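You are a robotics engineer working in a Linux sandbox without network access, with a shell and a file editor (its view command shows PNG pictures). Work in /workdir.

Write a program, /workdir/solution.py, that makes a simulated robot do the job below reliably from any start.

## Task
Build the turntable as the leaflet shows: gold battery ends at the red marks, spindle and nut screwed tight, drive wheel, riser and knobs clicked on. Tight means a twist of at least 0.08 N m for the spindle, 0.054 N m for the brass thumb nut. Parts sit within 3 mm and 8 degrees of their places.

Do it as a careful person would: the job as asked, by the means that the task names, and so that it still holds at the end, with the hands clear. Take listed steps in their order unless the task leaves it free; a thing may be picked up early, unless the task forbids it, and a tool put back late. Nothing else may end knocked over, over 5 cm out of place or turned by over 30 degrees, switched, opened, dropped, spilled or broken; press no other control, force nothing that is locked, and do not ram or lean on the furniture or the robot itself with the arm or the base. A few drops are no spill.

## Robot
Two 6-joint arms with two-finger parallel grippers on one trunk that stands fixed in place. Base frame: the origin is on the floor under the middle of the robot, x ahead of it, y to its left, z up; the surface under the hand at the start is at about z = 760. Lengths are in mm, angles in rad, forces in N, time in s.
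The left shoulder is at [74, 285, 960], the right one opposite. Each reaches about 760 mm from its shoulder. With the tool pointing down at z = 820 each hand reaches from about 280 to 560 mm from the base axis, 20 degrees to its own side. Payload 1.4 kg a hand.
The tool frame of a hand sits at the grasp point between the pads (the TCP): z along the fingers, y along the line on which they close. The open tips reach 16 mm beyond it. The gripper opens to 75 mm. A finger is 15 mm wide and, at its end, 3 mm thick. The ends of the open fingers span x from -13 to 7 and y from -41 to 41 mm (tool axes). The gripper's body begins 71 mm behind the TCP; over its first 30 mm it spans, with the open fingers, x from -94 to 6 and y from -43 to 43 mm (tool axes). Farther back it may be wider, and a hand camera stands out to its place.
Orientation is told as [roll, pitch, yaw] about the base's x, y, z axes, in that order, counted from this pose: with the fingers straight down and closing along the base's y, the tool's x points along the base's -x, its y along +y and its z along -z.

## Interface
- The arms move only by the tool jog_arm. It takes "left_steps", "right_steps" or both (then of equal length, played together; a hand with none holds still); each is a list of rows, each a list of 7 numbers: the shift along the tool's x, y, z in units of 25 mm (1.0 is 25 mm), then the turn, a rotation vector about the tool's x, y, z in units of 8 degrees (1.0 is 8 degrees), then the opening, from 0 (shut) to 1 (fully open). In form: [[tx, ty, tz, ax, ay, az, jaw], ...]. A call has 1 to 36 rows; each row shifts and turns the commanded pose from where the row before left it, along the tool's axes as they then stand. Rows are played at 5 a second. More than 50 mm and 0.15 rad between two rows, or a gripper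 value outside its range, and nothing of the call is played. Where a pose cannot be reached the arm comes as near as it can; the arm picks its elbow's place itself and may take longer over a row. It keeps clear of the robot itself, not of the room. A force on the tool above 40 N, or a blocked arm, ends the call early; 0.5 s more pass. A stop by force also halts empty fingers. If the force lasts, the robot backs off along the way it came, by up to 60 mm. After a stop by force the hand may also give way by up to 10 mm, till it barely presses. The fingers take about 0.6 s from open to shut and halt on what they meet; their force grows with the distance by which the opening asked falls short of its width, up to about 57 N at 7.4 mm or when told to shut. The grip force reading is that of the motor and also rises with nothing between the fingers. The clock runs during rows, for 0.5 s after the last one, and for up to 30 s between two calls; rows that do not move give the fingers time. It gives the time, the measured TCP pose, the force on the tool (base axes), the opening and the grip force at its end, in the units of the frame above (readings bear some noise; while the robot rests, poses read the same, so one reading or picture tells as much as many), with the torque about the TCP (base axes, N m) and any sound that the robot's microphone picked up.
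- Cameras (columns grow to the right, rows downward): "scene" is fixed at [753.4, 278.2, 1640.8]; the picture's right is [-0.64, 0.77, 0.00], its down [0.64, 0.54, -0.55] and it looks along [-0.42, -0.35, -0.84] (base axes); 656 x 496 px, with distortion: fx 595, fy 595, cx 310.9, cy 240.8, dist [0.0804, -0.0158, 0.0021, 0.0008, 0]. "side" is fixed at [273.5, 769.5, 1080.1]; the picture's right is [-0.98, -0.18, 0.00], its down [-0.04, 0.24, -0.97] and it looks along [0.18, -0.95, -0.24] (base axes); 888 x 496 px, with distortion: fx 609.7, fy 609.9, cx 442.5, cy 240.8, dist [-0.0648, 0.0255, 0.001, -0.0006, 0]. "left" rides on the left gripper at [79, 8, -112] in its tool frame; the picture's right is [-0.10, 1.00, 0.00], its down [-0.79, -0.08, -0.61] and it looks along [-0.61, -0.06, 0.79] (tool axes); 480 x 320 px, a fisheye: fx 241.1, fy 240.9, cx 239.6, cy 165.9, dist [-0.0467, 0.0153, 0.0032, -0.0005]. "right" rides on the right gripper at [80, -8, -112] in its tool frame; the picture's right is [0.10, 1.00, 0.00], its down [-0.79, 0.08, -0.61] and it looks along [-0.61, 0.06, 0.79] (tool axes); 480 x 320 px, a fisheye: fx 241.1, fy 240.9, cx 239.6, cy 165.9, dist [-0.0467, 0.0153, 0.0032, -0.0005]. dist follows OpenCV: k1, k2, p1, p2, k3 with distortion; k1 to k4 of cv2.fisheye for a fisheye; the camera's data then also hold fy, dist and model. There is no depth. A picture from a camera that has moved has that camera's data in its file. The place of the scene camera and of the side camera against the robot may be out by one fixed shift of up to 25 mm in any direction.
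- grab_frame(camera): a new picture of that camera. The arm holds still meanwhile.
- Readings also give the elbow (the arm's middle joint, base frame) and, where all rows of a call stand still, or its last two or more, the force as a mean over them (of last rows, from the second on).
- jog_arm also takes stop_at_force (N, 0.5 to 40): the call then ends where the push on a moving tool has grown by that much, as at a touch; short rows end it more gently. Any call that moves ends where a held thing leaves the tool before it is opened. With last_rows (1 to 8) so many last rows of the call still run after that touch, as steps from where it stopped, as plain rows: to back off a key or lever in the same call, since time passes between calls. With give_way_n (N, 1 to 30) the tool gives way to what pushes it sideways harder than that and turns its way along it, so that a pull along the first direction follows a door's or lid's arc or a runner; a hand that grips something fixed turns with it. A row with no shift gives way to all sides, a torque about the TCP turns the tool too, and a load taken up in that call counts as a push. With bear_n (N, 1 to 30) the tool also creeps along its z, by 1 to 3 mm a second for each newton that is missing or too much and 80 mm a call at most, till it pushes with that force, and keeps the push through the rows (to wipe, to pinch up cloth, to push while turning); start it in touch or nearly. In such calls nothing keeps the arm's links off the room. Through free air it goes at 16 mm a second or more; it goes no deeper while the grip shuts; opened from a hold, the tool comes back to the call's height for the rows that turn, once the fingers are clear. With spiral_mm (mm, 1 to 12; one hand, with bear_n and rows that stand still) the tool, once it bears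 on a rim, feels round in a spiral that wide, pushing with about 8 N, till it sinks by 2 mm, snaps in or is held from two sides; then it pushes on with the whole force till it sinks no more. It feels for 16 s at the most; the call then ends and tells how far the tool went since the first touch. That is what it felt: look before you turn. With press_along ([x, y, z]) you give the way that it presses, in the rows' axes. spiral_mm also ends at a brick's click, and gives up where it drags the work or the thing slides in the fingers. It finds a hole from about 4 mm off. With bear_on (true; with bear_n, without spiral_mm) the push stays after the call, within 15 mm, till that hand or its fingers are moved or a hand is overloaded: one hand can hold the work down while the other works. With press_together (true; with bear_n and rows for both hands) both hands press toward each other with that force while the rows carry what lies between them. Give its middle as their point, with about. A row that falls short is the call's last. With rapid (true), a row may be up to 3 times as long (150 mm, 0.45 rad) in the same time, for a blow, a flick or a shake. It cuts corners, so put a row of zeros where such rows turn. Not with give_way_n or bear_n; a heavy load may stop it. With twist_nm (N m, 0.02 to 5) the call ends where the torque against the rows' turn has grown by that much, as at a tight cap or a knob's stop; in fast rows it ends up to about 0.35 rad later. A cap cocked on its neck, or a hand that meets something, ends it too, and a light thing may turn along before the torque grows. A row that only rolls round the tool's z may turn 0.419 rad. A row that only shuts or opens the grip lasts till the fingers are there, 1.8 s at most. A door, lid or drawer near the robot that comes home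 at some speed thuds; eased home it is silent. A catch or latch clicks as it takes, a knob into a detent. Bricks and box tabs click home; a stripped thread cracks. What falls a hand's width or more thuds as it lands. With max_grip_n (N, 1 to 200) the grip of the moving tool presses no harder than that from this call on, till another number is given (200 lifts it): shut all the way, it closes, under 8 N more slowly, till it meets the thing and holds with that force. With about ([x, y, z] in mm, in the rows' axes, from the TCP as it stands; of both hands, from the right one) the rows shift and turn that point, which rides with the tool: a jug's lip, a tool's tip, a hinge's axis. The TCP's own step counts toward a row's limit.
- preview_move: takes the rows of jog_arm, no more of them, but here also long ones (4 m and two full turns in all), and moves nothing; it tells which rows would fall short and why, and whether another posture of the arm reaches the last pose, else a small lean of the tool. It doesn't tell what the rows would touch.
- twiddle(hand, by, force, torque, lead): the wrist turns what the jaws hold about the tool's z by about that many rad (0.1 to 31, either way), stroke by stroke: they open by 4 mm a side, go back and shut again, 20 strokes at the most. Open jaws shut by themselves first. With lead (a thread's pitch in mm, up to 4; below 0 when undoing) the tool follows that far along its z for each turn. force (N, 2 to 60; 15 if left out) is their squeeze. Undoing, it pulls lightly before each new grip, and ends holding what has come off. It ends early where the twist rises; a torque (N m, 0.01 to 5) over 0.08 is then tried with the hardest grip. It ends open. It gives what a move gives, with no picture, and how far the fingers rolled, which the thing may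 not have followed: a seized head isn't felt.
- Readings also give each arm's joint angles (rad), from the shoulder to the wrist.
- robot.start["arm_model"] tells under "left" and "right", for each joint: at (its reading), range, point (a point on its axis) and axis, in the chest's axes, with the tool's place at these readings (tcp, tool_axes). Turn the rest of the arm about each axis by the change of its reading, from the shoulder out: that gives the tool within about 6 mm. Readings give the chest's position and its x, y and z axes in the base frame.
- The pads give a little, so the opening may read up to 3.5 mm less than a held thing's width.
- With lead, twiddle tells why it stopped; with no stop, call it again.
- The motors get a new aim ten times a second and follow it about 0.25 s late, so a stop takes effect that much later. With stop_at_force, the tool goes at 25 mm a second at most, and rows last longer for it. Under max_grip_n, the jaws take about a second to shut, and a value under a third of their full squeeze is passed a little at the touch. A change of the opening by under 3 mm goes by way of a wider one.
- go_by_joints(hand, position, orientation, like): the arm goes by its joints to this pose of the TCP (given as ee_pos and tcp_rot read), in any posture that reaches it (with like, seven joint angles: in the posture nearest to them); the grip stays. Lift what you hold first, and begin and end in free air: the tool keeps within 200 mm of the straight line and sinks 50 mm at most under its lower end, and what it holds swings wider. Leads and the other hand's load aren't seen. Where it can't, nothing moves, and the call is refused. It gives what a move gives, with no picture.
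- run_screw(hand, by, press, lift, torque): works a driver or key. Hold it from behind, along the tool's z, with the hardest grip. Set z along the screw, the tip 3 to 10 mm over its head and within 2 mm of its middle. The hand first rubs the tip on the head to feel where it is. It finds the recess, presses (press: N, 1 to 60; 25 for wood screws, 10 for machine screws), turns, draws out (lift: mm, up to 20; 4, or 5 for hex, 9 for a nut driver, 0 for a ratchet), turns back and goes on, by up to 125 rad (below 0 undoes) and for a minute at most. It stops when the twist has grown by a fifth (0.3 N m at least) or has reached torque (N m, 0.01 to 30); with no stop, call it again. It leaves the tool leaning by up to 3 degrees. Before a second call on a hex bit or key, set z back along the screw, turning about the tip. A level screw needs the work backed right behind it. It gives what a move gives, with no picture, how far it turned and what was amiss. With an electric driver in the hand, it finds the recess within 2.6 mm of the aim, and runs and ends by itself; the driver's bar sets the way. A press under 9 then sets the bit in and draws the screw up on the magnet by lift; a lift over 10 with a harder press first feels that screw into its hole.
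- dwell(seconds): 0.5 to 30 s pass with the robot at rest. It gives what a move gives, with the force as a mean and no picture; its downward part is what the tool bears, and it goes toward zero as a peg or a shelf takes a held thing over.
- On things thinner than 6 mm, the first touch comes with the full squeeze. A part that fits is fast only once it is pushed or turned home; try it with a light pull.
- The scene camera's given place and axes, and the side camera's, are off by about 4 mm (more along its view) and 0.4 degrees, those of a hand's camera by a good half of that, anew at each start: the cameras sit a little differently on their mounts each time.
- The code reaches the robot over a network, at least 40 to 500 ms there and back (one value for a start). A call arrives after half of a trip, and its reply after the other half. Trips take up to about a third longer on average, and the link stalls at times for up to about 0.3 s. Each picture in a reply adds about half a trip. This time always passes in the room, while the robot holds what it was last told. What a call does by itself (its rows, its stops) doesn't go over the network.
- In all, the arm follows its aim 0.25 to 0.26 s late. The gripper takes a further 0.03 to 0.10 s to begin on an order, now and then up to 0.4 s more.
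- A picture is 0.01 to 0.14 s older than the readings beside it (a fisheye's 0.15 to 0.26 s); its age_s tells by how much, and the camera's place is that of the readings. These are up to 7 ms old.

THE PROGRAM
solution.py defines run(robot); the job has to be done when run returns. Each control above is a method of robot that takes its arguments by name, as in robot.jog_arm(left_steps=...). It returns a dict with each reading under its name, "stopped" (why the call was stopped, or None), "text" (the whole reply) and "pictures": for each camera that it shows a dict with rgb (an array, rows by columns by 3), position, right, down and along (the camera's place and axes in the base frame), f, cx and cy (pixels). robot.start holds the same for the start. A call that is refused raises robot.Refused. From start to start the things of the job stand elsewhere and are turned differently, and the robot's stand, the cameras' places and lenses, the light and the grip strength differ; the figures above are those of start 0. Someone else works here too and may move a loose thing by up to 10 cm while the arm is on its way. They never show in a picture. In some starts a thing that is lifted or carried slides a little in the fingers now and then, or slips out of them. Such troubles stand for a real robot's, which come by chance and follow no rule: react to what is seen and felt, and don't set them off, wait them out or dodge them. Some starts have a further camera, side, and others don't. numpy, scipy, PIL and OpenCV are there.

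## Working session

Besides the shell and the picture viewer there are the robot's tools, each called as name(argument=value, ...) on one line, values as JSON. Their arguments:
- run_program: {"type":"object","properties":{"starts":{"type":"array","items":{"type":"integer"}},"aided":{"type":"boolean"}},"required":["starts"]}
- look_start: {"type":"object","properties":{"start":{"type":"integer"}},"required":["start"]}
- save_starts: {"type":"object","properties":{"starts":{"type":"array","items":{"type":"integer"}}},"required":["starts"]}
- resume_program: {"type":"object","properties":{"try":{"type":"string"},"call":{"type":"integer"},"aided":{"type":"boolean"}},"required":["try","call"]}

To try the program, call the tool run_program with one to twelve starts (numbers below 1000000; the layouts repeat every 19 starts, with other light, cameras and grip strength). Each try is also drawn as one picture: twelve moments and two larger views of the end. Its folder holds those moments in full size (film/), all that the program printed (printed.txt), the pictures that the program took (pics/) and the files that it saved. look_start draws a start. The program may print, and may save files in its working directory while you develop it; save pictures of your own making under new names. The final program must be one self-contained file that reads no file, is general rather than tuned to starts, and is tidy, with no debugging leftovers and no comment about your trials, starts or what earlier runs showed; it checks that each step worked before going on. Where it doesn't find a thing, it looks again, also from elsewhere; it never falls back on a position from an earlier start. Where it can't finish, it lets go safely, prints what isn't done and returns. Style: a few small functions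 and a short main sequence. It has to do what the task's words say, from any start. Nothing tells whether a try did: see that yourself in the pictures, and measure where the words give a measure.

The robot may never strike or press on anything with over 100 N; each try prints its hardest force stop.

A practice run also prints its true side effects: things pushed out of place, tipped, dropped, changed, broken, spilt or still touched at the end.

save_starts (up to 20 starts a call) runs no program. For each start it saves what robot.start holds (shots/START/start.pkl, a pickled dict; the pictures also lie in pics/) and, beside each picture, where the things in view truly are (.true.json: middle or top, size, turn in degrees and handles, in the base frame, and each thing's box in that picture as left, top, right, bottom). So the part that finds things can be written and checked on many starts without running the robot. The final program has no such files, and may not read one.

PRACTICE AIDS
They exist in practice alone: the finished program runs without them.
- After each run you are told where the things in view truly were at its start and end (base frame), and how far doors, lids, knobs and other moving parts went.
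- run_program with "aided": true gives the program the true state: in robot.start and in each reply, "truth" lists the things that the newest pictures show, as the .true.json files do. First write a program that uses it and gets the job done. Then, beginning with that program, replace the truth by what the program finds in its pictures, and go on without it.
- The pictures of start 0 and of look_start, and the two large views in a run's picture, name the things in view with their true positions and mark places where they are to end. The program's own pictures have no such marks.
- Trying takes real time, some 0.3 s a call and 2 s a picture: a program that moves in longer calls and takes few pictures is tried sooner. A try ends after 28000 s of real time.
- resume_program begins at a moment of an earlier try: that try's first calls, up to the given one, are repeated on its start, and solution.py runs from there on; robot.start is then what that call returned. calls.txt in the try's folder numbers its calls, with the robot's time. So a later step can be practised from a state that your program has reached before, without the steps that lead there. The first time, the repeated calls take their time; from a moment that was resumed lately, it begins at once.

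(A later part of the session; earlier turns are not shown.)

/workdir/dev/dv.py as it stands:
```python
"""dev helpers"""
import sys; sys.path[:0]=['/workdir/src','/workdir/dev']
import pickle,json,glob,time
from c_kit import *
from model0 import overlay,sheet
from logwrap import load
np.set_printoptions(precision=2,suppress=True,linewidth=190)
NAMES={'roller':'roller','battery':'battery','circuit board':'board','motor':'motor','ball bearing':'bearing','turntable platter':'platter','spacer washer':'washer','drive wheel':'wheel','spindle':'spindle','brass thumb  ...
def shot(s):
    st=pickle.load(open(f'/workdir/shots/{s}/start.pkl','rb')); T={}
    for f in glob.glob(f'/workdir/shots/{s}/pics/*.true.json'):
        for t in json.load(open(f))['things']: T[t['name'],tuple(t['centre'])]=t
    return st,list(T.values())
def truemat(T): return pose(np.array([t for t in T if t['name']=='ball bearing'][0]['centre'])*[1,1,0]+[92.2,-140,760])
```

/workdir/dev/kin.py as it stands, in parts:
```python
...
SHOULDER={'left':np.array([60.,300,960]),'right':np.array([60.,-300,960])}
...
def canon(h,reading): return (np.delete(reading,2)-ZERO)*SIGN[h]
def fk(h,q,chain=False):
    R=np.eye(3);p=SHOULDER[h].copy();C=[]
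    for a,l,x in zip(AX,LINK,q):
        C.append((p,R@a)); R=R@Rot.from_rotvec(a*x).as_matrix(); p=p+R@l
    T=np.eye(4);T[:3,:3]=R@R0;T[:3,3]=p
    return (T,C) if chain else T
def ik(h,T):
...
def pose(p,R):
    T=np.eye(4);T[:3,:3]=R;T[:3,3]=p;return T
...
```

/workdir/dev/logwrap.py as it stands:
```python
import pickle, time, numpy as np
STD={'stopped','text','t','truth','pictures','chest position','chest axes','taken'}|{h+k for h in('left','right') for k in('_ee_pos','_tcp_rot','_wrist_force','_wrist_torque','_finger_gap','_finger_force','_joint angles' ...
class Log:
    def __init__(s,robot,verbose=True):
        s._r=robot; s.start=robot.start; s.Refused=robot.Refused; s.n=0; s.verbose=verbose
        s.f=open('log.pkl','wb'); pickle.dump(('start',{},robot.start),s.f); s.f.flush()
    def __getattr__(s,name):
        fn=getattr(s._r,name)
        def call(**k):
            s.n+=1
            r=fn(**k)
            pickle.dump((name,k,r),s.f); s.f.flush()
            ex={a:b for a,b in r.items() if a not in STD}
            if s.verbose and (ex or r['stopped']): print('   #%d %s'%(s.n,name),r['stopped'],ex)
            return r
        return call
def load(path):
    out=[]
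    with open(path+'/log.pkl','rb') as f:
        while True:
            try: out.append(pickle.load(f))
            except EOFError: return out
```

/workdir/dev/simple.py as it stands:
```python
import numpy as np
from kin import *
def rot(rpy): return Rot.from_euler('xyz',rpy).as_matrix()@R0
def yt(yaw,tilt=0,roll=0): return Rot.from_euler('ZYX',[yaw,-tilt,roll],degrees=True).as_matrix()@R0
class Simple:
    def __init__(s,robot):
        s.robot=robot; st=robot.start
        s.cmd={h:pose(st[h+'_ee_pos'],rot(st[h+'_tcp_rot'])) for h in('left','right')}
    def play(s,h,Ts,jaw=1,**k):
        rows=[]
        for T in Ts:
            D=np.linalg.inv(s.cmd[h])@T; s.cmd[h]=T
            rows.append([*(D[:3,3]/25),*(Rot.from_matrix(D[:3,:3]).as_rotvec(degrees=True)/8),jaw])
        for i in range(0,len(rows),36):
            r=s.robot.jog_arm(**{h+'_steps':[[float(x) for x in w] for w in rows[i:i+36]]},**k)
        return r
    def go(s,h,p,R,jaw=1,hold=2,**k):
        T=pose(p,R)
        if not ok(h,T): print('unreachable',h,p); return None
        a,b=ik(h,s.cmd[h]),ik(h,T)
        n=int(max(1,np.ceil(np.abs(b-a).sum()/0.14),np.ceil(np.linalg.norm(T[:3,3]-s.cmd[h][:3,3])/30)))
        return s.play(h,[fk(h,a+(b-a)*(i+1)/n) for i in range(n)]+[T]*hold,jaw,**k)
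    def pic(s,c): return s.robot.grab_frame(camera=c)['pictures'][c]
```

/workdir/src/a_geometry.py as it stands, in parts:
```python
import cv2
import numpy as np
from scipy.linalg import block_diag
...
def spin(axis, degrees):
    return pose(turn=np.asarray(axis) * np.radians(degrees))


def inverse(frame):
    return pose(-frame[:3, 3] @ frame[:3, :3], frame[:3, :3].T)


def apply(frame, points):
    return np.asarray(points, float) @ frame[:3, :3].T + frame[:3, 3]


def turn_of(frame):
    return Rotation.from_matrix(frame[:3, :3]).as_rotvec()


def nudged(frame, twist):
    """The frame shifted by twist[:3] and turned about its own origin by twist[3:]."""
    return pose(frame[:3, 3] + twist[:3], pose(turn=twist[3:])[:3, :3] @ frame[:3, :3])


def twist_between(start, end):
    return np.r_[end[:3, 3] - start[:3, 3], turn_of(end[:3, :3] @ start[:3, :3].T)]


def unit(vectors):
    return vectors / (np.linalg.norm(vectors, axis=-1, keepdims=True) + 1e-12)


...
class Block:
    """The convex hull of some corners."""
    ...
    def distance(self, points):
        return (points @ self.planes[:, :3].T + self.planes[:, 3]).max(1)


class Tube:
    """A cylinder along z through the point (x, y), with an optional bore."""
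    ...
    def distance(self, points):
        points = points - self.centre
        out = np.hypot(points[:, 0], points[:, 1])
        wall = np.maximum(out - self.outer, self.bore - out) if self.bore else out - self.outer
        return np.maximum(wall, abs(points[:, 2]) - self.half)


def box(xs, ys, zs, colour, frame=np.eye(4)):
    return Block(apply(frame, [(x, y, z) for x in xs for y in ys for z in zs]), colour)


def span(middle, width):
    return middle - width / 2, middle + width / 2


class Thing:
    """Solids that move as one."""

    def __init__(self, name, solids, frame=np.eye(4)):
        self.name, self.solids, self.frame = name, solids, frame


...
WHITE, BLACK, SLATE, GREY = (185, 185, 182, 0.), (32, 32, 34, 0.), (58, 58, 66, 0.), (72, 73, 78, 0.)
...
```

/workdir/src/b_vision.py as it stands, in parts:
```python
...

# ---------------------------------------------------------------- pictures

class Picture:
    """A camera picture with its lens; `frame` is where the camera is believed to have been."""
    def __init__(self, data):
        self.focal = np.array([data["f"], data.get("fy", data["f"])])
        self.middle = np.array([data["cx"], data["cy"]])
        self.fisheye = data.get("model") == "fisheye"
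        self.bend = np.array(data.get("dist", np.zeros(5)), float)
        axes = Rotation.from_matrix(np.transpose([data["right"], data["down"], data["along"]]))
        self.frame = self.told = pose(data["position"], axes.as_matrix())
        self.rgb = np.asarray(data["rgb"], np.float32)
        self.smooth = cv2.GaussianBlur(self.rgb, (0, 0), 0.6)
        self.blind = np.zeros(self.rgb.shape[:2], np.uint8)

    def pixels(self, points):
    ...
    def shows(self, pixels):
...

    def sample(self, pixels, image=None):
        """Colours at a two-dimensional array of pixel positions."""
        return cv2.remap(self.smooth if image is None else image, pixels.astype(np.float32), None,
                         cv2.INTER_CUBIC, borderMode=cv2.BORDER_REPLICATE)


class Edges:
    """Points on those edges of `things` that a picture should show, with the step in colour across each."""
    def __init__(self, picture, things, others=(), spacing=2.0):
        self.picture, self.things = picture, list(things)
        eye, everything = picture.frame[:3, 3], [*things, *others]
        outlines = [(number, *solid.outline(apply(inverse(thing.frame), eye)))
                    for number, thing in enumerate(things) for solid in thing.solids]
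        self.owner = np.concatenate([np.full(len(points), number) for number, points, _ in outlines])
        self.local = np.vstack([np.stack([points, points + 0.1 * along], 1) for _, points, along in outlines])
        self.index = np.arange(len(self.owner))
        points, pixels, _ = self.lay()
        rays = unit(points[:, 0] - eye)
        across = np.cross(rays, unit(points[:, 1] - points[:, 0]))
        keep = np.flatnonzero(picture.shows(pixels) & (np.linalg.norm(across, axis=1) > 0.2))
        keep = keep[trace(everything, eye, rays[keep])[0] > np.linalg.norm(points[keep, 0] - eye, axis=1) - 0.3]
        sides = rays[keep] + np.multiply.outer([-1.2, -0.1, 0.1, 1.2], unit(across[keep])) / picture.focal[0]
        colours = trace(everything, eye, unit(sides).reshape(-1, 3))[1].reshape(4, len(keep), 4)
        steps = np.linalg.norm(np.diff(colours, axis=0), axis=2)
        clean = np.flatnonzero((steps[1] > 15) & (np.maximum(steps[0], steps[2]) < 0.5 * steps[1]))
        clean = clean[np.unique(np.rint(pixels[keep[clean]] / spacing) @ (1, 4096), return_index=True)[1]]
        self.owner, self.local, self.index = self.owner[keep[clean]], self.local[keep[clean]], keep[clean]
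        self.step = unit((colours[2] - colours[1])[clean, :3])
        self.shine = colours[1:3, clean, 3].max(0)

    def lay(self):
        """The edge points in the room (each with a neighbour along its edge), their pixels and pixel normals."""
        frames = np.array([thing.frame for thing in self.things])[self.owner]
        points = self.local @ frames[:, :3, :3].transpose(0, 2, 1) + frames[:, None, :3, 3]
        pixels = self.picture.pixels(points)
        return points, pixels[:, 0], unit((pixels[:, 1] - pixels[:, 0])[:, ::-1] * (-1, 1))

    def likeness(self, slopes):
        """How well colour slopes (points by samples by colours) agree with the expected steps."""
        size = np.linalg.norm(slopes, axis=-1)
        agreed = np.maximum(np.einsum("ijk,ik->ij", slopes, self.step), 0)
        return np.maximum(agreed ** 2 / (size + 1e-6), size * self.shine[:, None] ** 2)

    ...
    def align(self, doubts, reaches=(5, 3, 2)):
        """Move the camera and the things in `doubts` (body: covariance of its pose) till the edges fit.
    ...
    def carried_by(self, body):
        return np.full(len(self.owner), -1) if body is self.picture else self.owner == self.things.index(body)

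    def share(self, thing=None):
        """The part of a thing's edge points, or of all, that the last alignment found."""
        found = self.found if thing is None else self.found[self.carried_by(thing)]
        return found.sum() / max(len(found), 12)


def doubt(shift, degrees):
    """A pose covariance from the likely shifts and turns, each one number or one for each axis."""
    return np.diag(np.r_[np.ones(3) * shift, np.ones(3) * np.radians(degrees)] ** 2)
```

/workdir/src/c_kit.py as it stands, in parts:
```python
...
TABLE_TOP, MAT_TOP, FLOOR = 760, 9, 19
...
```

```bash
cd /workdir; cat > dev/t18.py <<'E'
from dv import *
for d in sorted(glob.glob('/workdir/runs/007_*')):
    rec=pickle.load(open(d+'/rec.pkl','rb')); print(d)
    g=lambda t:[r for r in rec if r[0]==t]
    for r in g('sym')[:2]: print('sym',np.degrees(r[3][-1]-r[4]),r[5]['left_wrist_force'])
    for name,js in(('45',(3,4)),('13',(0,2))):
        for j in js:
            for t in('step','pulse'):
                a=np.array(sorted((abs(r[1][j]),np.degrees(r[4]-r[2])[j]*np.sign(r[1][j])) for r in g(t+name)))
                print(t,j+1,' '.join('%d:%d'%tuple(np.rint(x*100)) for x in a))
        for t in('runup','ramp'):
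            a=np.degrees([r[3][-1]-r[4] for r in g(t+name)]); print(t,name,a.mean(0),a.std(0))
    a=np.degrees([r[4]-r[2] for r in g('relax')]); print('relax',a.std(0))
    a=np.degrees([r[4] for r in g('j2')]).reshape(4,5,6); a-=a[:,:1]; print('j2',a[:,1:,1].ravel(),a[:,-1].ravel())
E
cd dev; python3 t18.py
```

```text
/workdir/runs/007_start0
sym [-0.1  -0.89 -0.82 -0.1  -0.64 -0.76] [0.4, -0.7, -0.2]
sym [0.09 0.52 0.43 0.04 0.54 0.31] [-1.5, 1.3, 0.3]
step 4 40:13 41:5 43:0 44:2 56:46 64:47 89:51 95:43 97:66 106:56 106:21 113:46 113:85 117:99 122:64 124:89
pulse 4 64:23 77:24 79:24 102:30 103:22 110:7 114:4 114:18 119:35 128:46 134:-24 136:24 146:-5 151:16 151:-6 154:58 156:31 156:16 161:66 181:37 185:19 191:79 197:7 200:-45
step 5 40:-2 41:14 43:23 44:10 56:24 64:45 89:40 95:47 97:58 106:51 106:44 113:71 113:78 117:78 122:100 124:90
pulse 5 64:1 77:9 79:25 102:12 103:26 110:25 114:32 114:26 119:33 128:33 134:24 136:22 146:23 151:41 151:41 154:28 156:36 156:21 161:23 181:15 185:44 191:32 197:29 200:49
runup 45 [ 0.01  0.    0.03  0.22  0.39 -0.03] [0.1  0.04 0.13 0.26 0.14 0.08]
ramp 45 [-0.01  0.01  0.1   0.29  0.53 -0.01] [0.09 0.08 0.12 0.19 0.19 0.07]
step 1 41:13 48:24 57:22 57:13 69:30 87:47 87:61 91:54 91:34 92:47 93:75 101:48 110:47 122:79 128:69 128:99
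pulse 1 69:-1 70:-7 70:0 70:-7 72:-4 78:26 85:31 87:-5 114:-1 115:3 126:27 130:30 130:4 141:23 144:46 149:18 162:21 164:20 167:66 182:27 182:26 188:34 188:37 195:21
step 3 41:4 48:5 57:20 57:0 69:61 87:21 87:8 91:53 91:7 92:22 93:43 101:43 110:62 122:72 128:122 128:106
pulse 3 69:0 70:5 70:-3 70:1 72:3 78:-42 85:-3 87:-5 114:-1 115:21 126:39 130:17 130:32 141:16 144:25 149:18 162:45 164:68 167:3 182:44 182:60 188:53 188:50 195:30
runup 13 [ 0.62 -0.02  0.68 -0.05  0.01 -0.08] [0.07 0.06 0.46 0.24 0.07 0.08]
ramp 13 [ 0.42 -0.03  0.78 -0.18 -0.   -0.07] [0.11 0.05 0.32 0.14 0.07 0.07]
relax [0.07 0.06 0.09 0.09 0.09 0.05]
j2 [0.39 0.4  1.08 1.21 0.15 0.37 0.78 1.24 0.35 0.86 0.84 1.16 0.58 0.72 1.07 1.31] [-0.07  1.21 -0.21  0.12  0.07 -0.   -0.16  1.24  0.11  0.06  0.1   0.04  0.07  1.16  0.09  0.02 -0.01 -0.03 -0.02  1.31 -0.43  0.22 -0.02  0.06]
/workdir/runs/007_start5
sym [-0.18 -0.71 -0.98 -0.39 -0.47 -0.69] [1.2, -0.8, -1.1]
sym [0.27 0.7  0.33 0.64 0.35 0.55] [0.6, -0.7, -0.4]
step 4 40:24 41:11 43:19 44:-12 56:30 64:30 89:50 95:0 97:68 106:89 106:95 113:100 113:76 117:107 122:75 124:86
pulse 4 64:3 77:29 79:8 102:5 103:42 110:47 114:-1 114:-13 119:5 128:60 134:4 136:42 146:21 151:53 151:-9 154:54 156:16 156:34 161:47 181:45 185:55 191:42 197:23 200:15
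step 5 40:7 41:3 43:-3 44:5 56:9 64:25 89:47 95:65 97:40 106:56 106:61 113:84 113:64 117:75 122:73 124:76
pulse 5 64:13 77:19 79:-1 102:9 103:6 110:40 114:19 114:39 119:41 128:49 134:43 136:22 146:42 151:21 151:39 154:22 156:44 156:24 161:35 181:33 185:37 191:47 197:44 200:35
runup 45 [ 0.03  0.01 -0.06  0.48  0.35  0.  ] [0.05 0.09 0.17 0.18 0.13 0.07]
ramp 45 [ 0.01 -0.01 -0.06  0.46  0.49 -0.02] [0.05 0.07 0.08 0.13 0.14 0.05]
step 1 41:13 48:32 57:16 57:28 69:24 87:46 87:47 91:46 91:95 92:80 93:55 101:59 110:50 122:93 128:115 128:79
pulse 1 69:16 70:-6 70:2 70:-6 72:19 78:19 85:25 87:20 114:13 115:14 126:28 130:27 130:20 141:8 144:23 149:38 162:26 164:22 167:16 182:29 182:36 188:25 188:12 195:41
step 3 41:0 48:15 57:15 57:8 69:7 87:38 87:68 91:57 91:51 92:44 93:100 101:77 110:122 122:81 128:108 128:33
pulse 3 69:-9 70:10 70:5 70:11 72:16 78:-14 85:13 87:7 114:-11 115:40 126:25 130:32 130:40 141:78 144:17 149:43 162:50 164:29 167:56 182:57 182:43 188:49 188:53 195:67
runup 13 [ 0.4   0.01  0.29  0.04 -0.01 -0.01] [0.06 0.09 0.31 0.14 0.05 0.05]
ramp 13 [ 0.37 -0.01  0.39  0.03 -0.05 -0.05] [0.08 0.05 0.16 0.13 0.07 0.05]
relax [0.06 0.06 0.1  0.08 0.08 0.04]
j2 [ 0.06  0.52  0.89  1.34  0.31  0.37  0.79  1.62 -0.    0.27  0.96  1.33  0.14  0.51  0.65  1.06] [-0.12  1.34  0.03 -0.09  0.12  0.27 -0.1   1.62 -0.22  0.23  0.07  0.05 -0.04  1.33  0.17 -0.09  0.1   0.03 -0.1   1.06  0.02 -0.04  0.03  0.02]Traceback (most recent call last):
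  File "/workdir/dev/t18.py", line 3, in <module>
    rec=pickle.load(open(d+'/rec.pkl','rb')); print(d)
                    ~~~~^^^^^^^^^^^^^^^^^^^
FileNotFoundError: [Errno 2] No such file or directory: '/workdir/runs/007_start9/rec.pkl'
```

```bash
cd /workdir; cat > dev/t18.py <<'E'
from dv import *
import kin
from simple import rot
def tcp(q):
    p=kin.fk('left',q)[:3,3]-kin.SHOULDER['left']; return np.array([np.hypot(np.hypot(*p[:2])-20,p[2]),450*np.arctan2(p[1],p[0])])
for d in sorted(glob.glob('/workdir/runs/007_*'))[:2]:
    rec=pickle.load(open(d+'/rec.pkl','rb')); print(d)
    g=lambda t:[r for r in rec if r[0]==t]
    for name in('45','13'):
        for j in (0,1):
            for t,k in(('step',0),('pulse',1)):
                a=np.array([((tcp(r[3][k])-tcp(r[2]))[j],(tcp(r[4])-tcp(r[2]))[j]) for r in g(t+name)]); a*=np.sign(a[:,:1]); a=a[a[:,0].argsort()]
                c=np.polyfit(*a.T,1); print(t,name,'RT'[j],c,'res %.2f'%np.std(a[:,1]-np.polyval(c,a[:,0])),' '.join('%d:%d'%tuple(np.rint(x*10)) for x in a))
        for t in('runup','ramp'):
            a=np.array([tcp(r[3][-1])-tcp(r[4]) for r in g(t+name)]); print(t,name,a.mean(0),a.std(0))
    a=np.array([tcp(r[4])-tcp(r[2]) for r in g('relax')]); print('relax',a.std(0))
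    a=np.array([tcp(r[4]) for r in g('j2')]).reshape(4,5,2); a-=a[:,:1]; print('j2',a[:,1:,0].ravel(),a[:,1:,1].ravel())
L=load('/workdir/runs/007_start9'); C=kin.pose(L[1][1]['position'],rot(L[1][1]['orientation']))
for i,(n,k,r) in enumerate(L[2:]):
    for w in k['left_steps']: C=C@pose(np.array(w[:3])*25,np.radians(w[3:6])*8)
    if i%8==0: print(i,np.degrees(kin.ik('left',C)-kin.canon('left',r['left_joint angles'])),np.degrees(kin.canon('left',r['left_joint angles'])),r['left_wrist_force'])
E
cd dev; python3 t18.py
```

```text
/workdir/runs/007_start0
step 45 R [ 0.76 -0.76] res 0.75 16:9 17:8 18:6 18:-3 23:15 26:14 36:16 39:23 40:26 43:12 43:21 46:17 46:35 48:37 50:23 51:46
pulse 45 R [-0.05  1.26] res 0.97 26:10 32:13 32:9 42:14 42:7 45:4 46:11 47:8 49:16 52:20 55:0 55:12 60:-5 62:11 62:-3 63:31 64:17 64:5 66:20 74:16 75:7 78:27 81:-3 81:-11
step 45 T [ 1.06 -1.13] res 0.92 12:-1 12:-1 12:18 13:8 16:-12 19:11 26:11 27:25 28:13 31:15 31:14 33:33 33:11 34:28 36:42 36:23
pulse 45 T [ 0.36 -0.69] res 0.60 19:1 22:-2 23:4 30:6 30:10 32:-6 33:5 33:0 34:19 37:4 38:11 39:17 42:3 43:11 44:-2 45:1 45:12 45:7 47:10 53:18 53:15 56:9 57:11 57:22
runup 45 [-1.02  1.24] [0.89 0.73]
ramp 45 [-1.57  1.41] [0.91 0.85]
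step 13 R [ 1.04 -2.09] res 0.67 17:5 20:0 23:4 24:3 28:14 36:26 36:10 37:19 38:12 38:6 38:13 41:16 45:19 50:32 53:42 53:45
pulse 13 R [ 0.4  -1.16] res 0.43 28:-1 29:1 29:0 29:0 30:-2 32:-1 35:5 36:7 47:1 48:10 52:12 53:8 54:17 58:4 60:15 62:12 67:10 68:22 69:20 75:21 75:9 77:23 78:24 80:16
step 13 T [ 0.8  -1.72] res 0.87 32:9 38:19 45:14 45:13 54:22 68:47 69:42 71:47 72:27 72:36 73:57 79:39 86:39 96:61 101:53 101:78
pulse 13 T [ 0.27 -1.38] res 1.13 54:-4 55:-6 55:0 55:-5 57:-3 61:21 67:25 68:-5 89:1 90:0 100:19 101:20 102:0 110:14 114:38 116:16 126:15 129:16 131:52 142:16 144:19 147:26 148:29 153:18
runup 13 [-2.59  4.91] [1.09 0.63]
ramp 13 [-2.51  3.32] [1.06 0.82]
relax [0.33 0.58]
j2 [-0.55 -0.53 -0.52  0.41 -0.38 -0.66 -0.6  -0.66 -0.21 -0.07 -0.14 -0.47  0.51  0.59  0.86  0.88] [-0.65 -0.21  0.14 -0.35 -1.15 -0.37 -0.19 -0.96 -0.18 -0.59  0.3   0.56  0.55 -0.58  0.34 -0.29]
/workdir/runs/007_start5
step 45 R [ 0.96 -1.3 ] res 0.64 16:5 17:5 18:5 18:2 23:6 26:13 36:21 39:8 40:27 43:31 43:41 46:34 46:41 48:36 50:29 51:28
pulse 45 R [ 0.24 -0.36] res 0.75 26:0 32:7 32:3 42:1 42:8 45:14 46:0 47:-1 49:1 52:20 55:13 56:19 60:5 62:28 62:1 63:17 64:0 64:10 66:19 74:21 76:20 78:14 81:6 81:9
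step 45 T [ 0.85 -0.74] res 0.46 12:11 12:4 12:3 13:-2 16:1 18:9 26:16 27:16 28:10 30:20 31:19 33:32 33:19 34:21 35:20 36:21
pulse 45 T [ 0.35 -0.61] res 0.53 18:-2 22:5 23:0 29:9 30:6 32:13 33:-1 33:-1 34:5 37:8 39:9 40:22 42:1 44:9 44:5 44:4 45:10 46:2 46:11 51:20 54:16 54:10 57:19 58:10
runup 45 [-1.7   1.26] [0.67 0.47]
ramp 45 [-1.66  1.53] [0.65 0.52]
step 13 R [ 0.92 -1.37] res 0.75 17:2 20:6 23:1 24:13 28:2 36:18 36:23 37:21 38:21 38:20 38:33 41:23 45:41 51:31 53:42 53:17
pulse 13 R [ 0.38 -0.9 ] res 0.56 28:2 29:9 29:4 29:5 30:5 32:-4 35:3 36:-1 47:3 47:9 52:4 53:15 54:19 58:26 59:11 62:15 67:15 67:7 69:10 75:20 76:17 78:24 78:29 80:22
step 13 T [ 0.91 -1.92] res 1.24 32:11 38:26 45:14 45:22 54:17 68:34 69:39 71:39 72:75 72:60 73:43 79:49 86:40 96:71 101:91 101:60
pulse 13 T [ 0.16 -0.14] res 0.72 54:13 55:-5 55:1 55:-4 57:14 61:15 67:19 69:17 90:9 91:12 99:19 102:18 102:17 111:7 113:16 117:31 127:19 129:14 132:13 143:24 143:28 148:10 148:24 153:30
runup 13 [-1.38  3.08] [0.93 0.34]
ramp 13 [-1.73  2.8 ] [0.49 0.52]
relax [0.24 0.47]
j2 [ 0.29  0.19  0.07  0.24  0.28  0.97  0.37 -0.04  0.44  0.33 -0.09 -0.31  0.09 -0.01  0.02  0.08] [-0.08 -0.57 -0.23 -0.78 -1.08 -0.26 -0.26 -0.65  0.22 -0.33  0.19 -0.04 -0.14 -0.43 -0.9  -0.69]
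0 [-0.26 -1.05 -0.39 -0.23 -0.42 -0.58] [-32.03  39.3  -11.79 -40.73   2.3    7.62] [0.3, -0.9, -0.3]
8 [ 0.03  0.08 -0.07  0.05  0.13  0.09] [-32.49  36.9  -10.59 -41.18   1.9    6.47] [0.4, 0.1, 0.5]
16 [ 0.01 -0.03 -0.02 -0.08  0.13  0.05] [-32.49  36.9  -10.47 -41.18   1.79   6.47] [0.6, -1.0, -0.6]
24 [-0.09 -0.04  0.03 -0.09  0.13  0.11] [-32.6   36.9  -10.42 -40.38   2.59   6.59] [1.4, -0.9, 0.6]
32 [-0.09 -0.02  0.03  0.06  0.07 -0.  ] [-32.49  36.9  -10.19 -41.13   1.1    6.59] [0.4, 0.0, 0.9]
40 [-0.1  -0.06  0.   -0.13  0.22  0.05] [-32.49  36.9  -10.19 -41.18   1.67   6.7 ] [-1.0, -0.3, -0.3]
48 [-0.14 -0.01 -0.22  0.12 -0.05  0.05] [-32.49  36.9   -9.5  -41.18   1.62   6.7 ] [0.1, 0.5, 0.2]
56 [-0.13  0.09 -0.13  0.37 -0.05 -0.  ] [-32.37  36.9   -9.38 -41.18   1.9    6.82] [0.3, -0.2, -0.2]
64 [-0.02  0.01 -0.14  0.47  0.3   0.03] [-32.37  36.9   -8.12 -40.73   2.07   6.82] [-0.2, -0.2, -1.4]
72 [ 0.01 -0.05 -0.18  0.42  0.59  0.01] [-32.37  36.9   -7.78 -41.3    2.02   6.59] [-0.9, -0.6, -0.7]
80 [ 0.04  0.07 -0.03  0.57  0.42  0.14] [-32.37  36.78  -6.   -41.3    2.3    6.47] [1.4, -0.6, 0.5]
88 [-0.13 -0.   -0.03  0.02  0.03  0.01] [-31.8   36.78  -6.18 -41.7    1.67   6.59] [-0.9, -0.6, 0.7]
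96 [-0.15  0.14 -0.16  0.09 -0.02 -0.12] [-31.8   36.78  -7.72 -41.53   1.62   6.59] [-0.4, -0.4, -0.2]
104 [-0.12  0.04 -0.11 -0.06  0.07 -0.05] [-32.09  36.78  -8.58 -41.01   1.67   6.59] [0.3, 0.4, 0.1]
112 [-0.15  0.01 -0.11  0.06  0.12  0.07] [-32.09  36.78  -9.9  -40.73   1.62   6.47] [1.4, -1.1, 1.1]
120 [-0.04  0.08 -0.3   0.4   0.14  0.  ] [-32.2   36.73  -8.98 -42.22   1.5    6.42] [1.5, -1.2, 0.4]
128 [-0.27  0.03 -0.01  0.17  0.05  0.  ] [-32.03  36.73  -8.41 -43.02   1.62   6.42] [1.3, -1.1, 0.5]
136 [ 0.02 -0.01  0.12 -0.04  0.01  0.04] [-32.31  36.61  -7.61 -44.11   1.62   6.42] [1.9, -0.9, 0.1]
```

```bash
cd /workdir
python3 - <<'E'
s=open('/workdir/src/a_geometry.py').read()
s=s.replace('''    """Solids that move as one."""

    def __init__(self, name, solids, frame=np.eye(4)):
        self.name, self.solids, self.frame = name, solids, frame
''','''    """Solids that move as one, on their own or riding on a carrier."""

    def __init__(self, name, solids, frame=np.eye(4)):
        self.name, self.solids, self.carrier, self.local = name, solids, None, frame
        self.centres = np.array([solid.centre for solid in solids])
        self.radii = np.array([solid.radius for solid in solids])

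    @property
    def frame(self):
        return self.carrier.frame @ self.local if self.carrier else self.local

    @frame.setter
    def frame(self, frame):
        frame = inverse(self.carrier.frame) @ frame if self.carrier else frame
        self.local = pose(frame[:3, 3], turn_of(frame))

    def ride_on(self, carrier):
        frame, self.carrier = self.frame, carrier
        self.frame = frame


def clearance(thing, frame, others, enough=15.0):
    """About how near a thing at that frame comes to the others, up to `enough`."""
    for other in others:
        relative = inverse(other.frame) @ frame
        apart = np.linalg.norm(apply(relative, thing.centres)[:, None] - other.centres, axis=2)
        for solid, near in zip(thing.solids, apart - thing.radii[:, None] - other.radii < enough):
            if near.any():
                points, back = apply(relative, solid.points[::3]), inverse(relative)
                for index in np.flatnonzero(near & (solid.distance(apply(back, other.centres)) < other.radii + enough)):
                    facing = other.solids[index]
                    enough = min(enough, facing.distance(points).min(), solid.distance(apply(back, facing.points[::4])).min())
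    return enough
''')
open('/workdir/src/a_geometry.py','w').write(s)

s=open('/workdir/src/b_vision.py').read()
s=s.replace('''        return np.full(len(self.owner), -1) if body is self.picture else self.owner == self.things.index(body)
''','''        if body is self.picture:
            return np.full(len(self.owner), -1)
        return np.array([body in (thing, thing.carrier) for thing in self.things])[self.owner]

    def scores(self, motions, blur):
        """How well the edges match the blurred picture, from 0 to 1, after each of these motions."""
        if len(self.owner) < 8:
            return np.zeros(len(motions))
        points, _, normals = self.lay()
        pixels = self.picture.pixels((motions[:, :3, :3] @ points[:, 0].T).transpose(2, 0, 1) + motions[:, :3, 3])
        slopes = sum(self.picture.sample(pixels, image, cv2.INTER_LINEAR) * normal[:, None, None].astype(np.float32)
                     for image, normal in zip(self.picture.slopes(blur), normals.T))
        strength = self.likeness(slopes) * self.picture.shows(pixels)
        return (strength / (strength + 8 / blur)).mean(0)
''')
s=s.replace('''    def sample(self, pixels, image=None):
        """Colours at a two-dimensional array of pixel positions."""
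        return cv2.remap(self.smooth if image is None else image, pixels.astype(np.float32), None,
                         cv2.INTER_CUBIC, borderMode=cv2.BORDER_REPLICATE)
''','''    def sample(self, pixels, image=None, method=cv2.INTER_CUBIC):
        """Colours at a two-dimensional array of pixel positions."""
        return cv2.remap(self.smooth if image is None else image, pixels.astype(np.float32), None,
                         method, borderMode=cv2.BORDER_REPLICATE)

    def slopes(self, blur):
        if blur not in self.blurred:
            image = cv2.GaussianBlur(self.rgb, (0, 0), blur)
            self.blurred[blur] = cv2.Sobel(image, -1, 1, 0) / 8, cv2.Sobel(image, -1, 0, 1) / 8
        return self.blurred[blur]

    def cover(self, thing):
        """Leave out what this thing hides."""
        for solid in thing.solids:
            corners = self.pixels(apply(thing.frame, solid.points[::2]))
            cv2.fillConvexPoly(self.blind, cv2.convexHull(np.rint(corners).astype(np.int32)), 1)
        self.blind = cv2.dilate(self.blind, np.ones((7, 7), np.uint8))
''')
s=s.replace("        self.blind = np.zeros(self.rgb.shape[:2], np.uint8)\n","        self.blind, self.blurred = np.zeros(self.rgb.shape[:2], np.uint8), {}\n")
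s=s.replace("        self.index = np.arange(len(self.owner))\n","").replace("self.owner, self.local, self.index = self.owner[keep[clean]], self.local[keep[clean]], keep[clean]","self.owner, self.local = self.owner[keep[clean]], self.local[keep[clean]]")
open('/workdir/src/b_vision.py','w').write(s)
E
cat > src/d_arm.py <<'E'
from c_kit import *


# ---------------------------------------------------------------- the arms

AXES = np.array([Z, Y, Y, Y, X, Z])
LINKS = np.array([(20, 0, 0), (0, 0, 264), (245, 0, 60), (0, 0, -74), (0, 0, 0), (-44, 0, -166.3)])
LOWEST, HIGHEST = np.radians([(-100, -15, -68, -175, -85, -115), (100, 115, 70, -5, 85, 115)])
STIFFNESS = np.array([80, 80, 80, 10, 10, 10]) * 1000.0
LAG = np.radians([0.3, 0.7, 0.45, 0.33, 0.33, 0.35])
DOWN, TIP, OPEN = spin(Y, 180), 16, 75


def forward(joints):
    """The tool's pose, from the shoulder."""
    frame = np.eye(4)
    for axis, link, angle in zip(AXES, LINKS, joints):
        frame = frame @ pose(turn=axis * angle)
        frame[:3, 3] += frame[:3, :3] @ link
    return frame @ DOWN


def backward(frames):
    """The joint angles for tool poses from the shoulder; the elbow is stretched for those too far away."""
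    axes = frames[..., :3, :3] @ DOWN[:3, :3]
    x, y, z = np.moveaxis(frames[..., :3, 3] - axes @ LINKS[5], -1, 0)
    heading = np.arctan2(y, x)
    turned = (axes[..., 0, :] + 1j * axes[..., 1, :]) * np.exp(-1j * heading)[..., None]
    pitch = np.arctan2(turned.real[..., 2], axes[..., 2, 2])
    wrist = z + 1j * (np.hypot(x, y) - LINKS[0, 0]) - LINKS[3, 2] * np.exp(1j * pitch)
    upper, fore = LINKS[1, 2], LINKS[2, 2] + 1j * LINKS[2, 0]
    bend = np.arccos(np.clip((abs(wrist) ** 2 - upper ** 2 - abs(fore) ** 2) / (2 * upper * abs(fore)), -1, 1))
    shoulder, elbow = np.angle(wrist / (upper + abs(fore) * np.exp(1j * bend))), bend - np.angle(fore)
    return np.stack([heading, shoulder, elbow, pitch - shoulder - elbow, -np.arcsin(turned.imag[..., 2].clip(-1, 1)),
                     np.arctan2(turned.imag[..., 0], turned.imag[..., 1])], -1)


def rates(function, values):
    """The twist of a pose for a unit change in each of the values that it depends on."""
    frame = function(values)
    return np.transpose([twist_between(frame, function(values + step)) for step in np.eye(len(values)) * 1e-5]) / 1e-5


@functools.cache
def make_hand(gap, whole=False):
    """The gripper at this opening, in the tool's axes: what its own camera sees of it, or the whole."""
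    cuts = [(TIP, 5.7, -6, 0, 2.7), (-8, 6.8, -25, 0.7, 6.5), (-18, 6.9, -33.5, 1.2, 9.5),
            (-45, 7.1, -58.5, 2.6, 20.7), (-62, 7.3, -78, 3.5, 26.5)]
    solids = [Block([(x, side * (gap / 2 + y), z) for z, front, back, inner, outer in pair
                     for x in (front, back) for y in (inner, outer)], BLACK)
              for side in (1, -1) for pair in zip(cuts, cuts[1:])]
    solids.append(box((-100, 10), span(0, max(gap + 54, 84)), (-72, -62), BLACK))
    solids.append(box((-94, 10), (-43, 43), (-100, -72), BLACK))
    if whole:
        solids += [Tube(32, -200, -100, BLACK, x=-44), box((-14, 70), (-12, 12), (-128, -116), BLACK),
                   Block([(x, y, z) for x, z in ((70, -122), (88, -104), (106, -122), (88, -140)) for y in (-21, 21)], BLACK)]
    return Thing("hand", solids)


class Mishap(Exception):
    """A step did not go as it should."""


class Arm:
    """One arm. Its readings are off; `error` holds what its camera has shown about that: for each joint
    an offset, a play that changes as it moves and a sag that grows with its angle, and the shoulder's shift."""

    PLAY = np.radians([0.08, 0.08, 0.1, 0.2, 0.2, 0.2])

    def __init__(self, robot, side):
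        self.robot, self.side, self.sign = robot, side, 1 if side == "left" else -1
        self.shoulder = np.add(robot.start["chest position"], (60, 300 * self.sign, 0))
        self.home = backward(pose((215, 120 * self.sign, 70)) @ DOWN)
        self.error = np.zeros(21)
        self.doubt = np.diag(np.r_[np.radians([3, 1, 1, 4, 4, 4]), self.PLAY, [0.003] * 3, 0.02, 0.02, 0.003, 35, 35, 12] ** 2)
        self.note(robot.start)
        self.aim, self.seen_at, self.opening = self.joints, self.joints, OPEN
        self.mount = self.told_mount = inverse(self.frame) @ Picture(robot.start["pictures"][side]).told
        self.mount_twists = []

    def note(self, reply):
        turn = Rotation.from_euler("xyz", reply[f"{self.side}_tcp_rot"]).as_matrix()
        self.joints = backward(pose(reply[f"{self.side}_ee_pos"] - self.shoulder, turn) @ DOWN)
        self.force = np.array(reply.get(f"{self.side}_mean force", reply[f"{self.side}_wrist_force"]))
        self.gap, self.reply = reply[f"{self.side}_finger_gap"], reply

    # Where the tool truly is.

    @staticmethod
    def gearing(error):
        leverage = np.eye(6)
        leverage[2, 1] = leverage[3, 1:3] = 1
        return np.eye(6) + error[12:18, None] * leverage

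    def tool(self, joints, error=None):
        error = self.error if error is None else error
        return pose(self.shoulder + error[18:]) @ forward(self.gearing(error) @ joints + error[:6] + error[6:12])

    @property
    def frame(self):
        return self.tool(self.joints)

    def solve(self, frames):
        joints = backward(pose(-self.shoulder - self.error[18:]) @ frames)
        return (joints - self.error[:6] - self.error[6:12]) @ np.linalg.inv(self.gearing(self.error)).T

    def slack(self, frames):
        """By how many degrees the joints stay within their ranges at these tool poses."""
        joints = self.solve(frames)
        return np.degrees(np.minimum(joints - LOWEST, HIGHEST - joints).min(-1))

    # The hand's camera.

    def fit_mount(self, data):
        """Find how the camera sits on its mount from where it sees the fingers."""
        picture, hand = Picture(data), make_hand(round(self.gap))
        picture.frame, picture.blind[215:] = self.told_mount, 1
        shifts = shifts_within(8, 8, 8, 2)
        picture.frame = inverse(shifts[Edges(picture, [hand], spacing=4).scores(shifts, 1.5).argmax()]) @ picture.frame
        edges = Edges(picture, [hand])
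        edges.align({picture: doubt(2, 0.2)}, (4, 3, 2))
        if edges.share() > 0.6:
            self.mount_twists.append(twist_between(self.told_mount, picture.frame))
            self.mount = nudged(self.told_mount, np.median(self.mount_twists, axis=0))

    def picture(self):
        """A new picture, with the covariance of the pose it is believed to be taken from."""
        data = self.robot.grab_frame(camera=self.side)["pictures"][self.side]
        if self.opening == OPEN and len(self.mount_twists) < 7:
            self.fit_mount(data)
        picture = Picture(data)
        picture.frame = self.mount
        picture.cover(make_hand(round(self.gap)))
        picture.frame = self.frame @ self.mount
        kept = np.ones(21)
        kept[6:12] = 0.8 * np.exp(-2 * np.linalg.norm(self.joints - self.seen_at))
        self.error, self.doubt, self.seen_at = self.error * kept, self.doubt * np.outer(kept, kept), self.joints
        self.doubt[6:12, 6:12] += np.diag(self.PLAY ** 2 * (1 - kept[6] ** 2))
        self.slopes = rates(lambda error: self.tool(self.joints, error) @ self.mount, self.error)
        return picture, self.slopes @ self.doubt @ self.slopes.T

    def learn(self, camera, before, after):
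        """Take in that the last picture put the camera there and narrowed its covariance."""
        gain = self.doubt @ self.slopes.T @ np.linalg.inv(before)
        self.doubt = self.doubt - gain @ (before - after) @ gain.T
        for _ in range(3):
            self.error = self.error + gain @ twist_between(self.frame @ self.mount, camera)

    # Moving.

    def play(self, path, **options):
        """Aim at each of these joint angles in turn, five a second."""
        for first in range(0, len(path), 36):
            aims = [self.aim, *path[first:first + 36]]
            steps = [inverse(forward(start)) @ forward(end) for start, end in zip(aims, aims[1:])]
            rows = [np.r_[step[:3, 3] / 25, np.degrees(turn_of(step)) / 8, self.opening / OPEN].tolist() for step in steps]
            self.note(self.robot.jog_arm(**{f"{self.side}_steps": rows}, **options))
            self.aim = aims[-1]

    def jump(self, joints):
        """Go by the joints to an aim that does not depend on the earlier ones."""
        frame = forward(joints)
        self.note(self.robot.go_by_joints(hand=self.side, position=(self.shoulder + frame[:3, 3]).tolist(),
                                          orientation=Rotation.from_matrix((frame @ DOWN)[:3, :3]).as_euler("xyz").tolist()))
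        self.aim = joints
E
python3 - <<'E'
s=open('/workdir/src/a_geometry.py').read()
s=s.replace("import cv2\n","import functools\n\nimport cv2\n")
s=s.replace('''def unit(vectors):''','''def shifts_within(x, y, z, step):
    """Pure shifts on a grid that reaches so far to either side."""
    places = np.stack(np.meshgrid(*(np.arange(-(far // step), far // step + 1) * step for far in (x, y, z))), -1)
    shifts = np.tile(np.eye(4), (places.size // 3, 1, 1))
    shifts[:, :3, 3] = places.reshape(-1, 3)
    return shifts


def unit(vectors):''')
open('/workdir/src/a_geometry.py','w').write(s)
E
cat > src/e_bench.py <<'E'
from d_arm import *


# ---------------------------------------------------------------- finding things

def guess_mat(pictures):
    """The mat's rough pose: a green rectangle with the base on its middle."""
    cell, corner = 6, np.array([0, -800, TABLE_TOP + MAT_TOP])
    ground = corner + cell * np.stack([*np.indices((160, 267)), np.zeros((160, 267))], -1)
    votes = 0
    for picture in pictures:
        pixels = picture.pixels(ground)
        red, green, blue = np.moveaxis(picture.sample(pixels), -1, 0)
        clear = picture.shows(pixels) & (green > 50)
        votes = votes + np.where((green > 1.15 * red) & (green > 1.05 * blue), 1, -0.5) * clear
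    best = 0, None
    for angle in sorted(range(-40, 41, 4), key=abs):
        x, y = np.moveaxis((np.stack(np.indices((91, 141)), -1) - (45, 70)) * cell @ spin(Z, angle)[:2, :2], -1, 0)
        shape = 2.0 * ((abs(x) < 118) & (abs(y) < 348) & (np.hypot(x - 17, y) > 86)) - ((abs(x) < 150) & (abs(y) < 400))
        _, score, _, (column, row) = cv2.minMaxLoc(cv2.filter2D(votes, -1, shape, borderType=cv2.BORDER_CONSTANT))
        if score > best[0]:
            best = score, pose(ground[row, column] - MAT_TOP * Z) @ spin(Z, angle)
    return best[1]
E
cat > dev/t19.py <<'E'
from dv import *
from e_bench import *
class R: pass
tw=[]
for s in range(20):
    st,T=shot(s); r=R(); r.start=st; t0=time.time()
    m=guess_mat([Picture(st['pictures'][c]) for c in('scene','left','right')]); o=[twist_between(truemat(T),m)[[0,1,5]]*[1,1,57]]
    m=guess_mat([Picture(st['pictures'][c]) for c in('scene',)]); o+=[twist_between(truemat(T),m)[[0,1,5]]*[1,1,57]]
    for h in('left','right'):
        a=Arm(r,h); a.fit_mount(st['pictures'][h]); o+=[t[:3] for t in a.mount_twists]; tw+=a.mount_twists
    print(s,*o,st['chest position'],round(time.time()-t0,2))
print(len(tw),np.mean(tw,0),np.std(tw,0))
E
cd dev; python3 t19.py
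```

```text
0 [-0.2 -2.   0. ] [ 5.8 -2.   0. ] [-2.93  1.   -0.09] [-2.95 -0.37  3.48] [-0.1, -0.1, 960.1] 0.34
1 [-28.2   -4.     3.98] [-40.2   20.     3.98] [2.23 1.62 0.8 ] [ 4.17  0.13 -1.91] [0.0, 0.0, 960.0] 0.29
2 [-10.2 -18.    0. ] [-10.2 -42.    0. ] [-0.3   0.16  1.4 ] [-0.43  0.33  3.17] [0.0, 0.2, 960.2] 0.32
3 [-10.2  -8.    0. ] [-10.2  -8.    0. ] [ 1.54  1.07 -1.07] [-0.65  0.24 -0.29] [-0.0, 0.1, 960.0] 0.31
4 [1.8 0.  0. ] [ 1.8 -6.   0. ] [-0.87 -2.52 -1.28] [ 2.4   3.19 -0.81] [0.0, -0.0, 959.9] 0.24
5 [7.8  4.   3.98] [13.8 -8.   0. ] [1.4  1.15 0.08] [ 0.09  2.27 -1.35] [0.1, 0.0, 960.0] 0.29
6 [-14.2  12.    0. ] [-14.2  18.    0. ] [ 4.38 -1.67  2.44] [-0.36 -1.46 -1.15] [0.1, 0.1, 960.2] 0.25
7 [-10.2  -8.    0. ] [-10.2   4.    0. ] [-0.52 -1.24 -0.1 ] [-4.29  1.01 -0.56] [-0.1, -0.1, 959.9] 0.24
8 [ -6.2 -14.    0. ] [-0.2 10.   0. ] [-3.09 -0.21  4.85] [-2.66 -0.32 -0.04] [0.1, -0.2, 959.8] 0.25
9 [-10.2  -2.    0. ] [ 1.8 -8.   0. ] [ 2.22 -0.39 -2.42] [-1.5  -1.65  3.84] [-0.1, 0.1, 959.9] 0.28
10 [-10.2   4.    0. ] [-10.2   4.    0. ] [-2.1   0.79  4.64] [ 0.06  0.35 -1.55] [0.0, -0.0, 959.9] 0.32
11 [ 11.8 -36.    0. ] [ 11.8 -42.    0. ] [-1.21 -0.41  2.43] [0.89 0.52 0.22] [0.1, 0.2, 960.0] 0.28
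12 [-2.2 -8.   0. ] [-2.2 -2.   0. ] [-1.49  0.99  3.12] [-4.68 -0.96  2.39] [0.0, -0.1, 960.0] 0.28
13 [-2.2 -2.   0. ] [-14.2   4.    0. ] [-0.79 -0.69  4.26] [ 3.67 -1.94 -1.31] [-0.0, -0.2, 960.1] 0.3
14 [-20.2   4.    0. ] [-20.2   4.    0. ] [ 2.21  2.01 -0.12] [ 2.6   0.41 -0.73] [-0.0, 0.1, 960.0] 0.28
15 [-22.2  -2.    0. ] [-22.2  -2.    0. ] [-1.23 -0.06  6.78] [-0.09  1.    1.94] [0.1, -0.1, 959.9] 0.33
16 [-0.2  0.   0. ] [11.8 -6.   0. ] [-0.35  3.29  1.86] [ 0.39 -0.83  1.66] [-0.1, 0.1, 959.9] 0.31
17 [-10.2  -4.    0. ] [-10.2   8.    0. ] [ 0.22  2.63 -1.33] [-0.51  1.02 -3.2 ] [-0.0, 0.1, 960.1] 0.26
18 [-12.2   2.    0. ] [-12.2   2.    0. ] [ 1.85 -1.66 -1.83] [-3.8  -2.24  2.01] [-0.1, 0.1, 959.9] 0.26
19 [-6.2 -2.   0. ] [-6.2 16.   0. ] [-0.65  0.42  0.02] [ 0.17 -0.22 -1.82] [-0.2, -0.1, 960.1] 0.25
40 [-0.17  0.17  0.71 -0.   -0.    0.  ] [2.17 1.39 2.29 0.   0.   0.  ]
```

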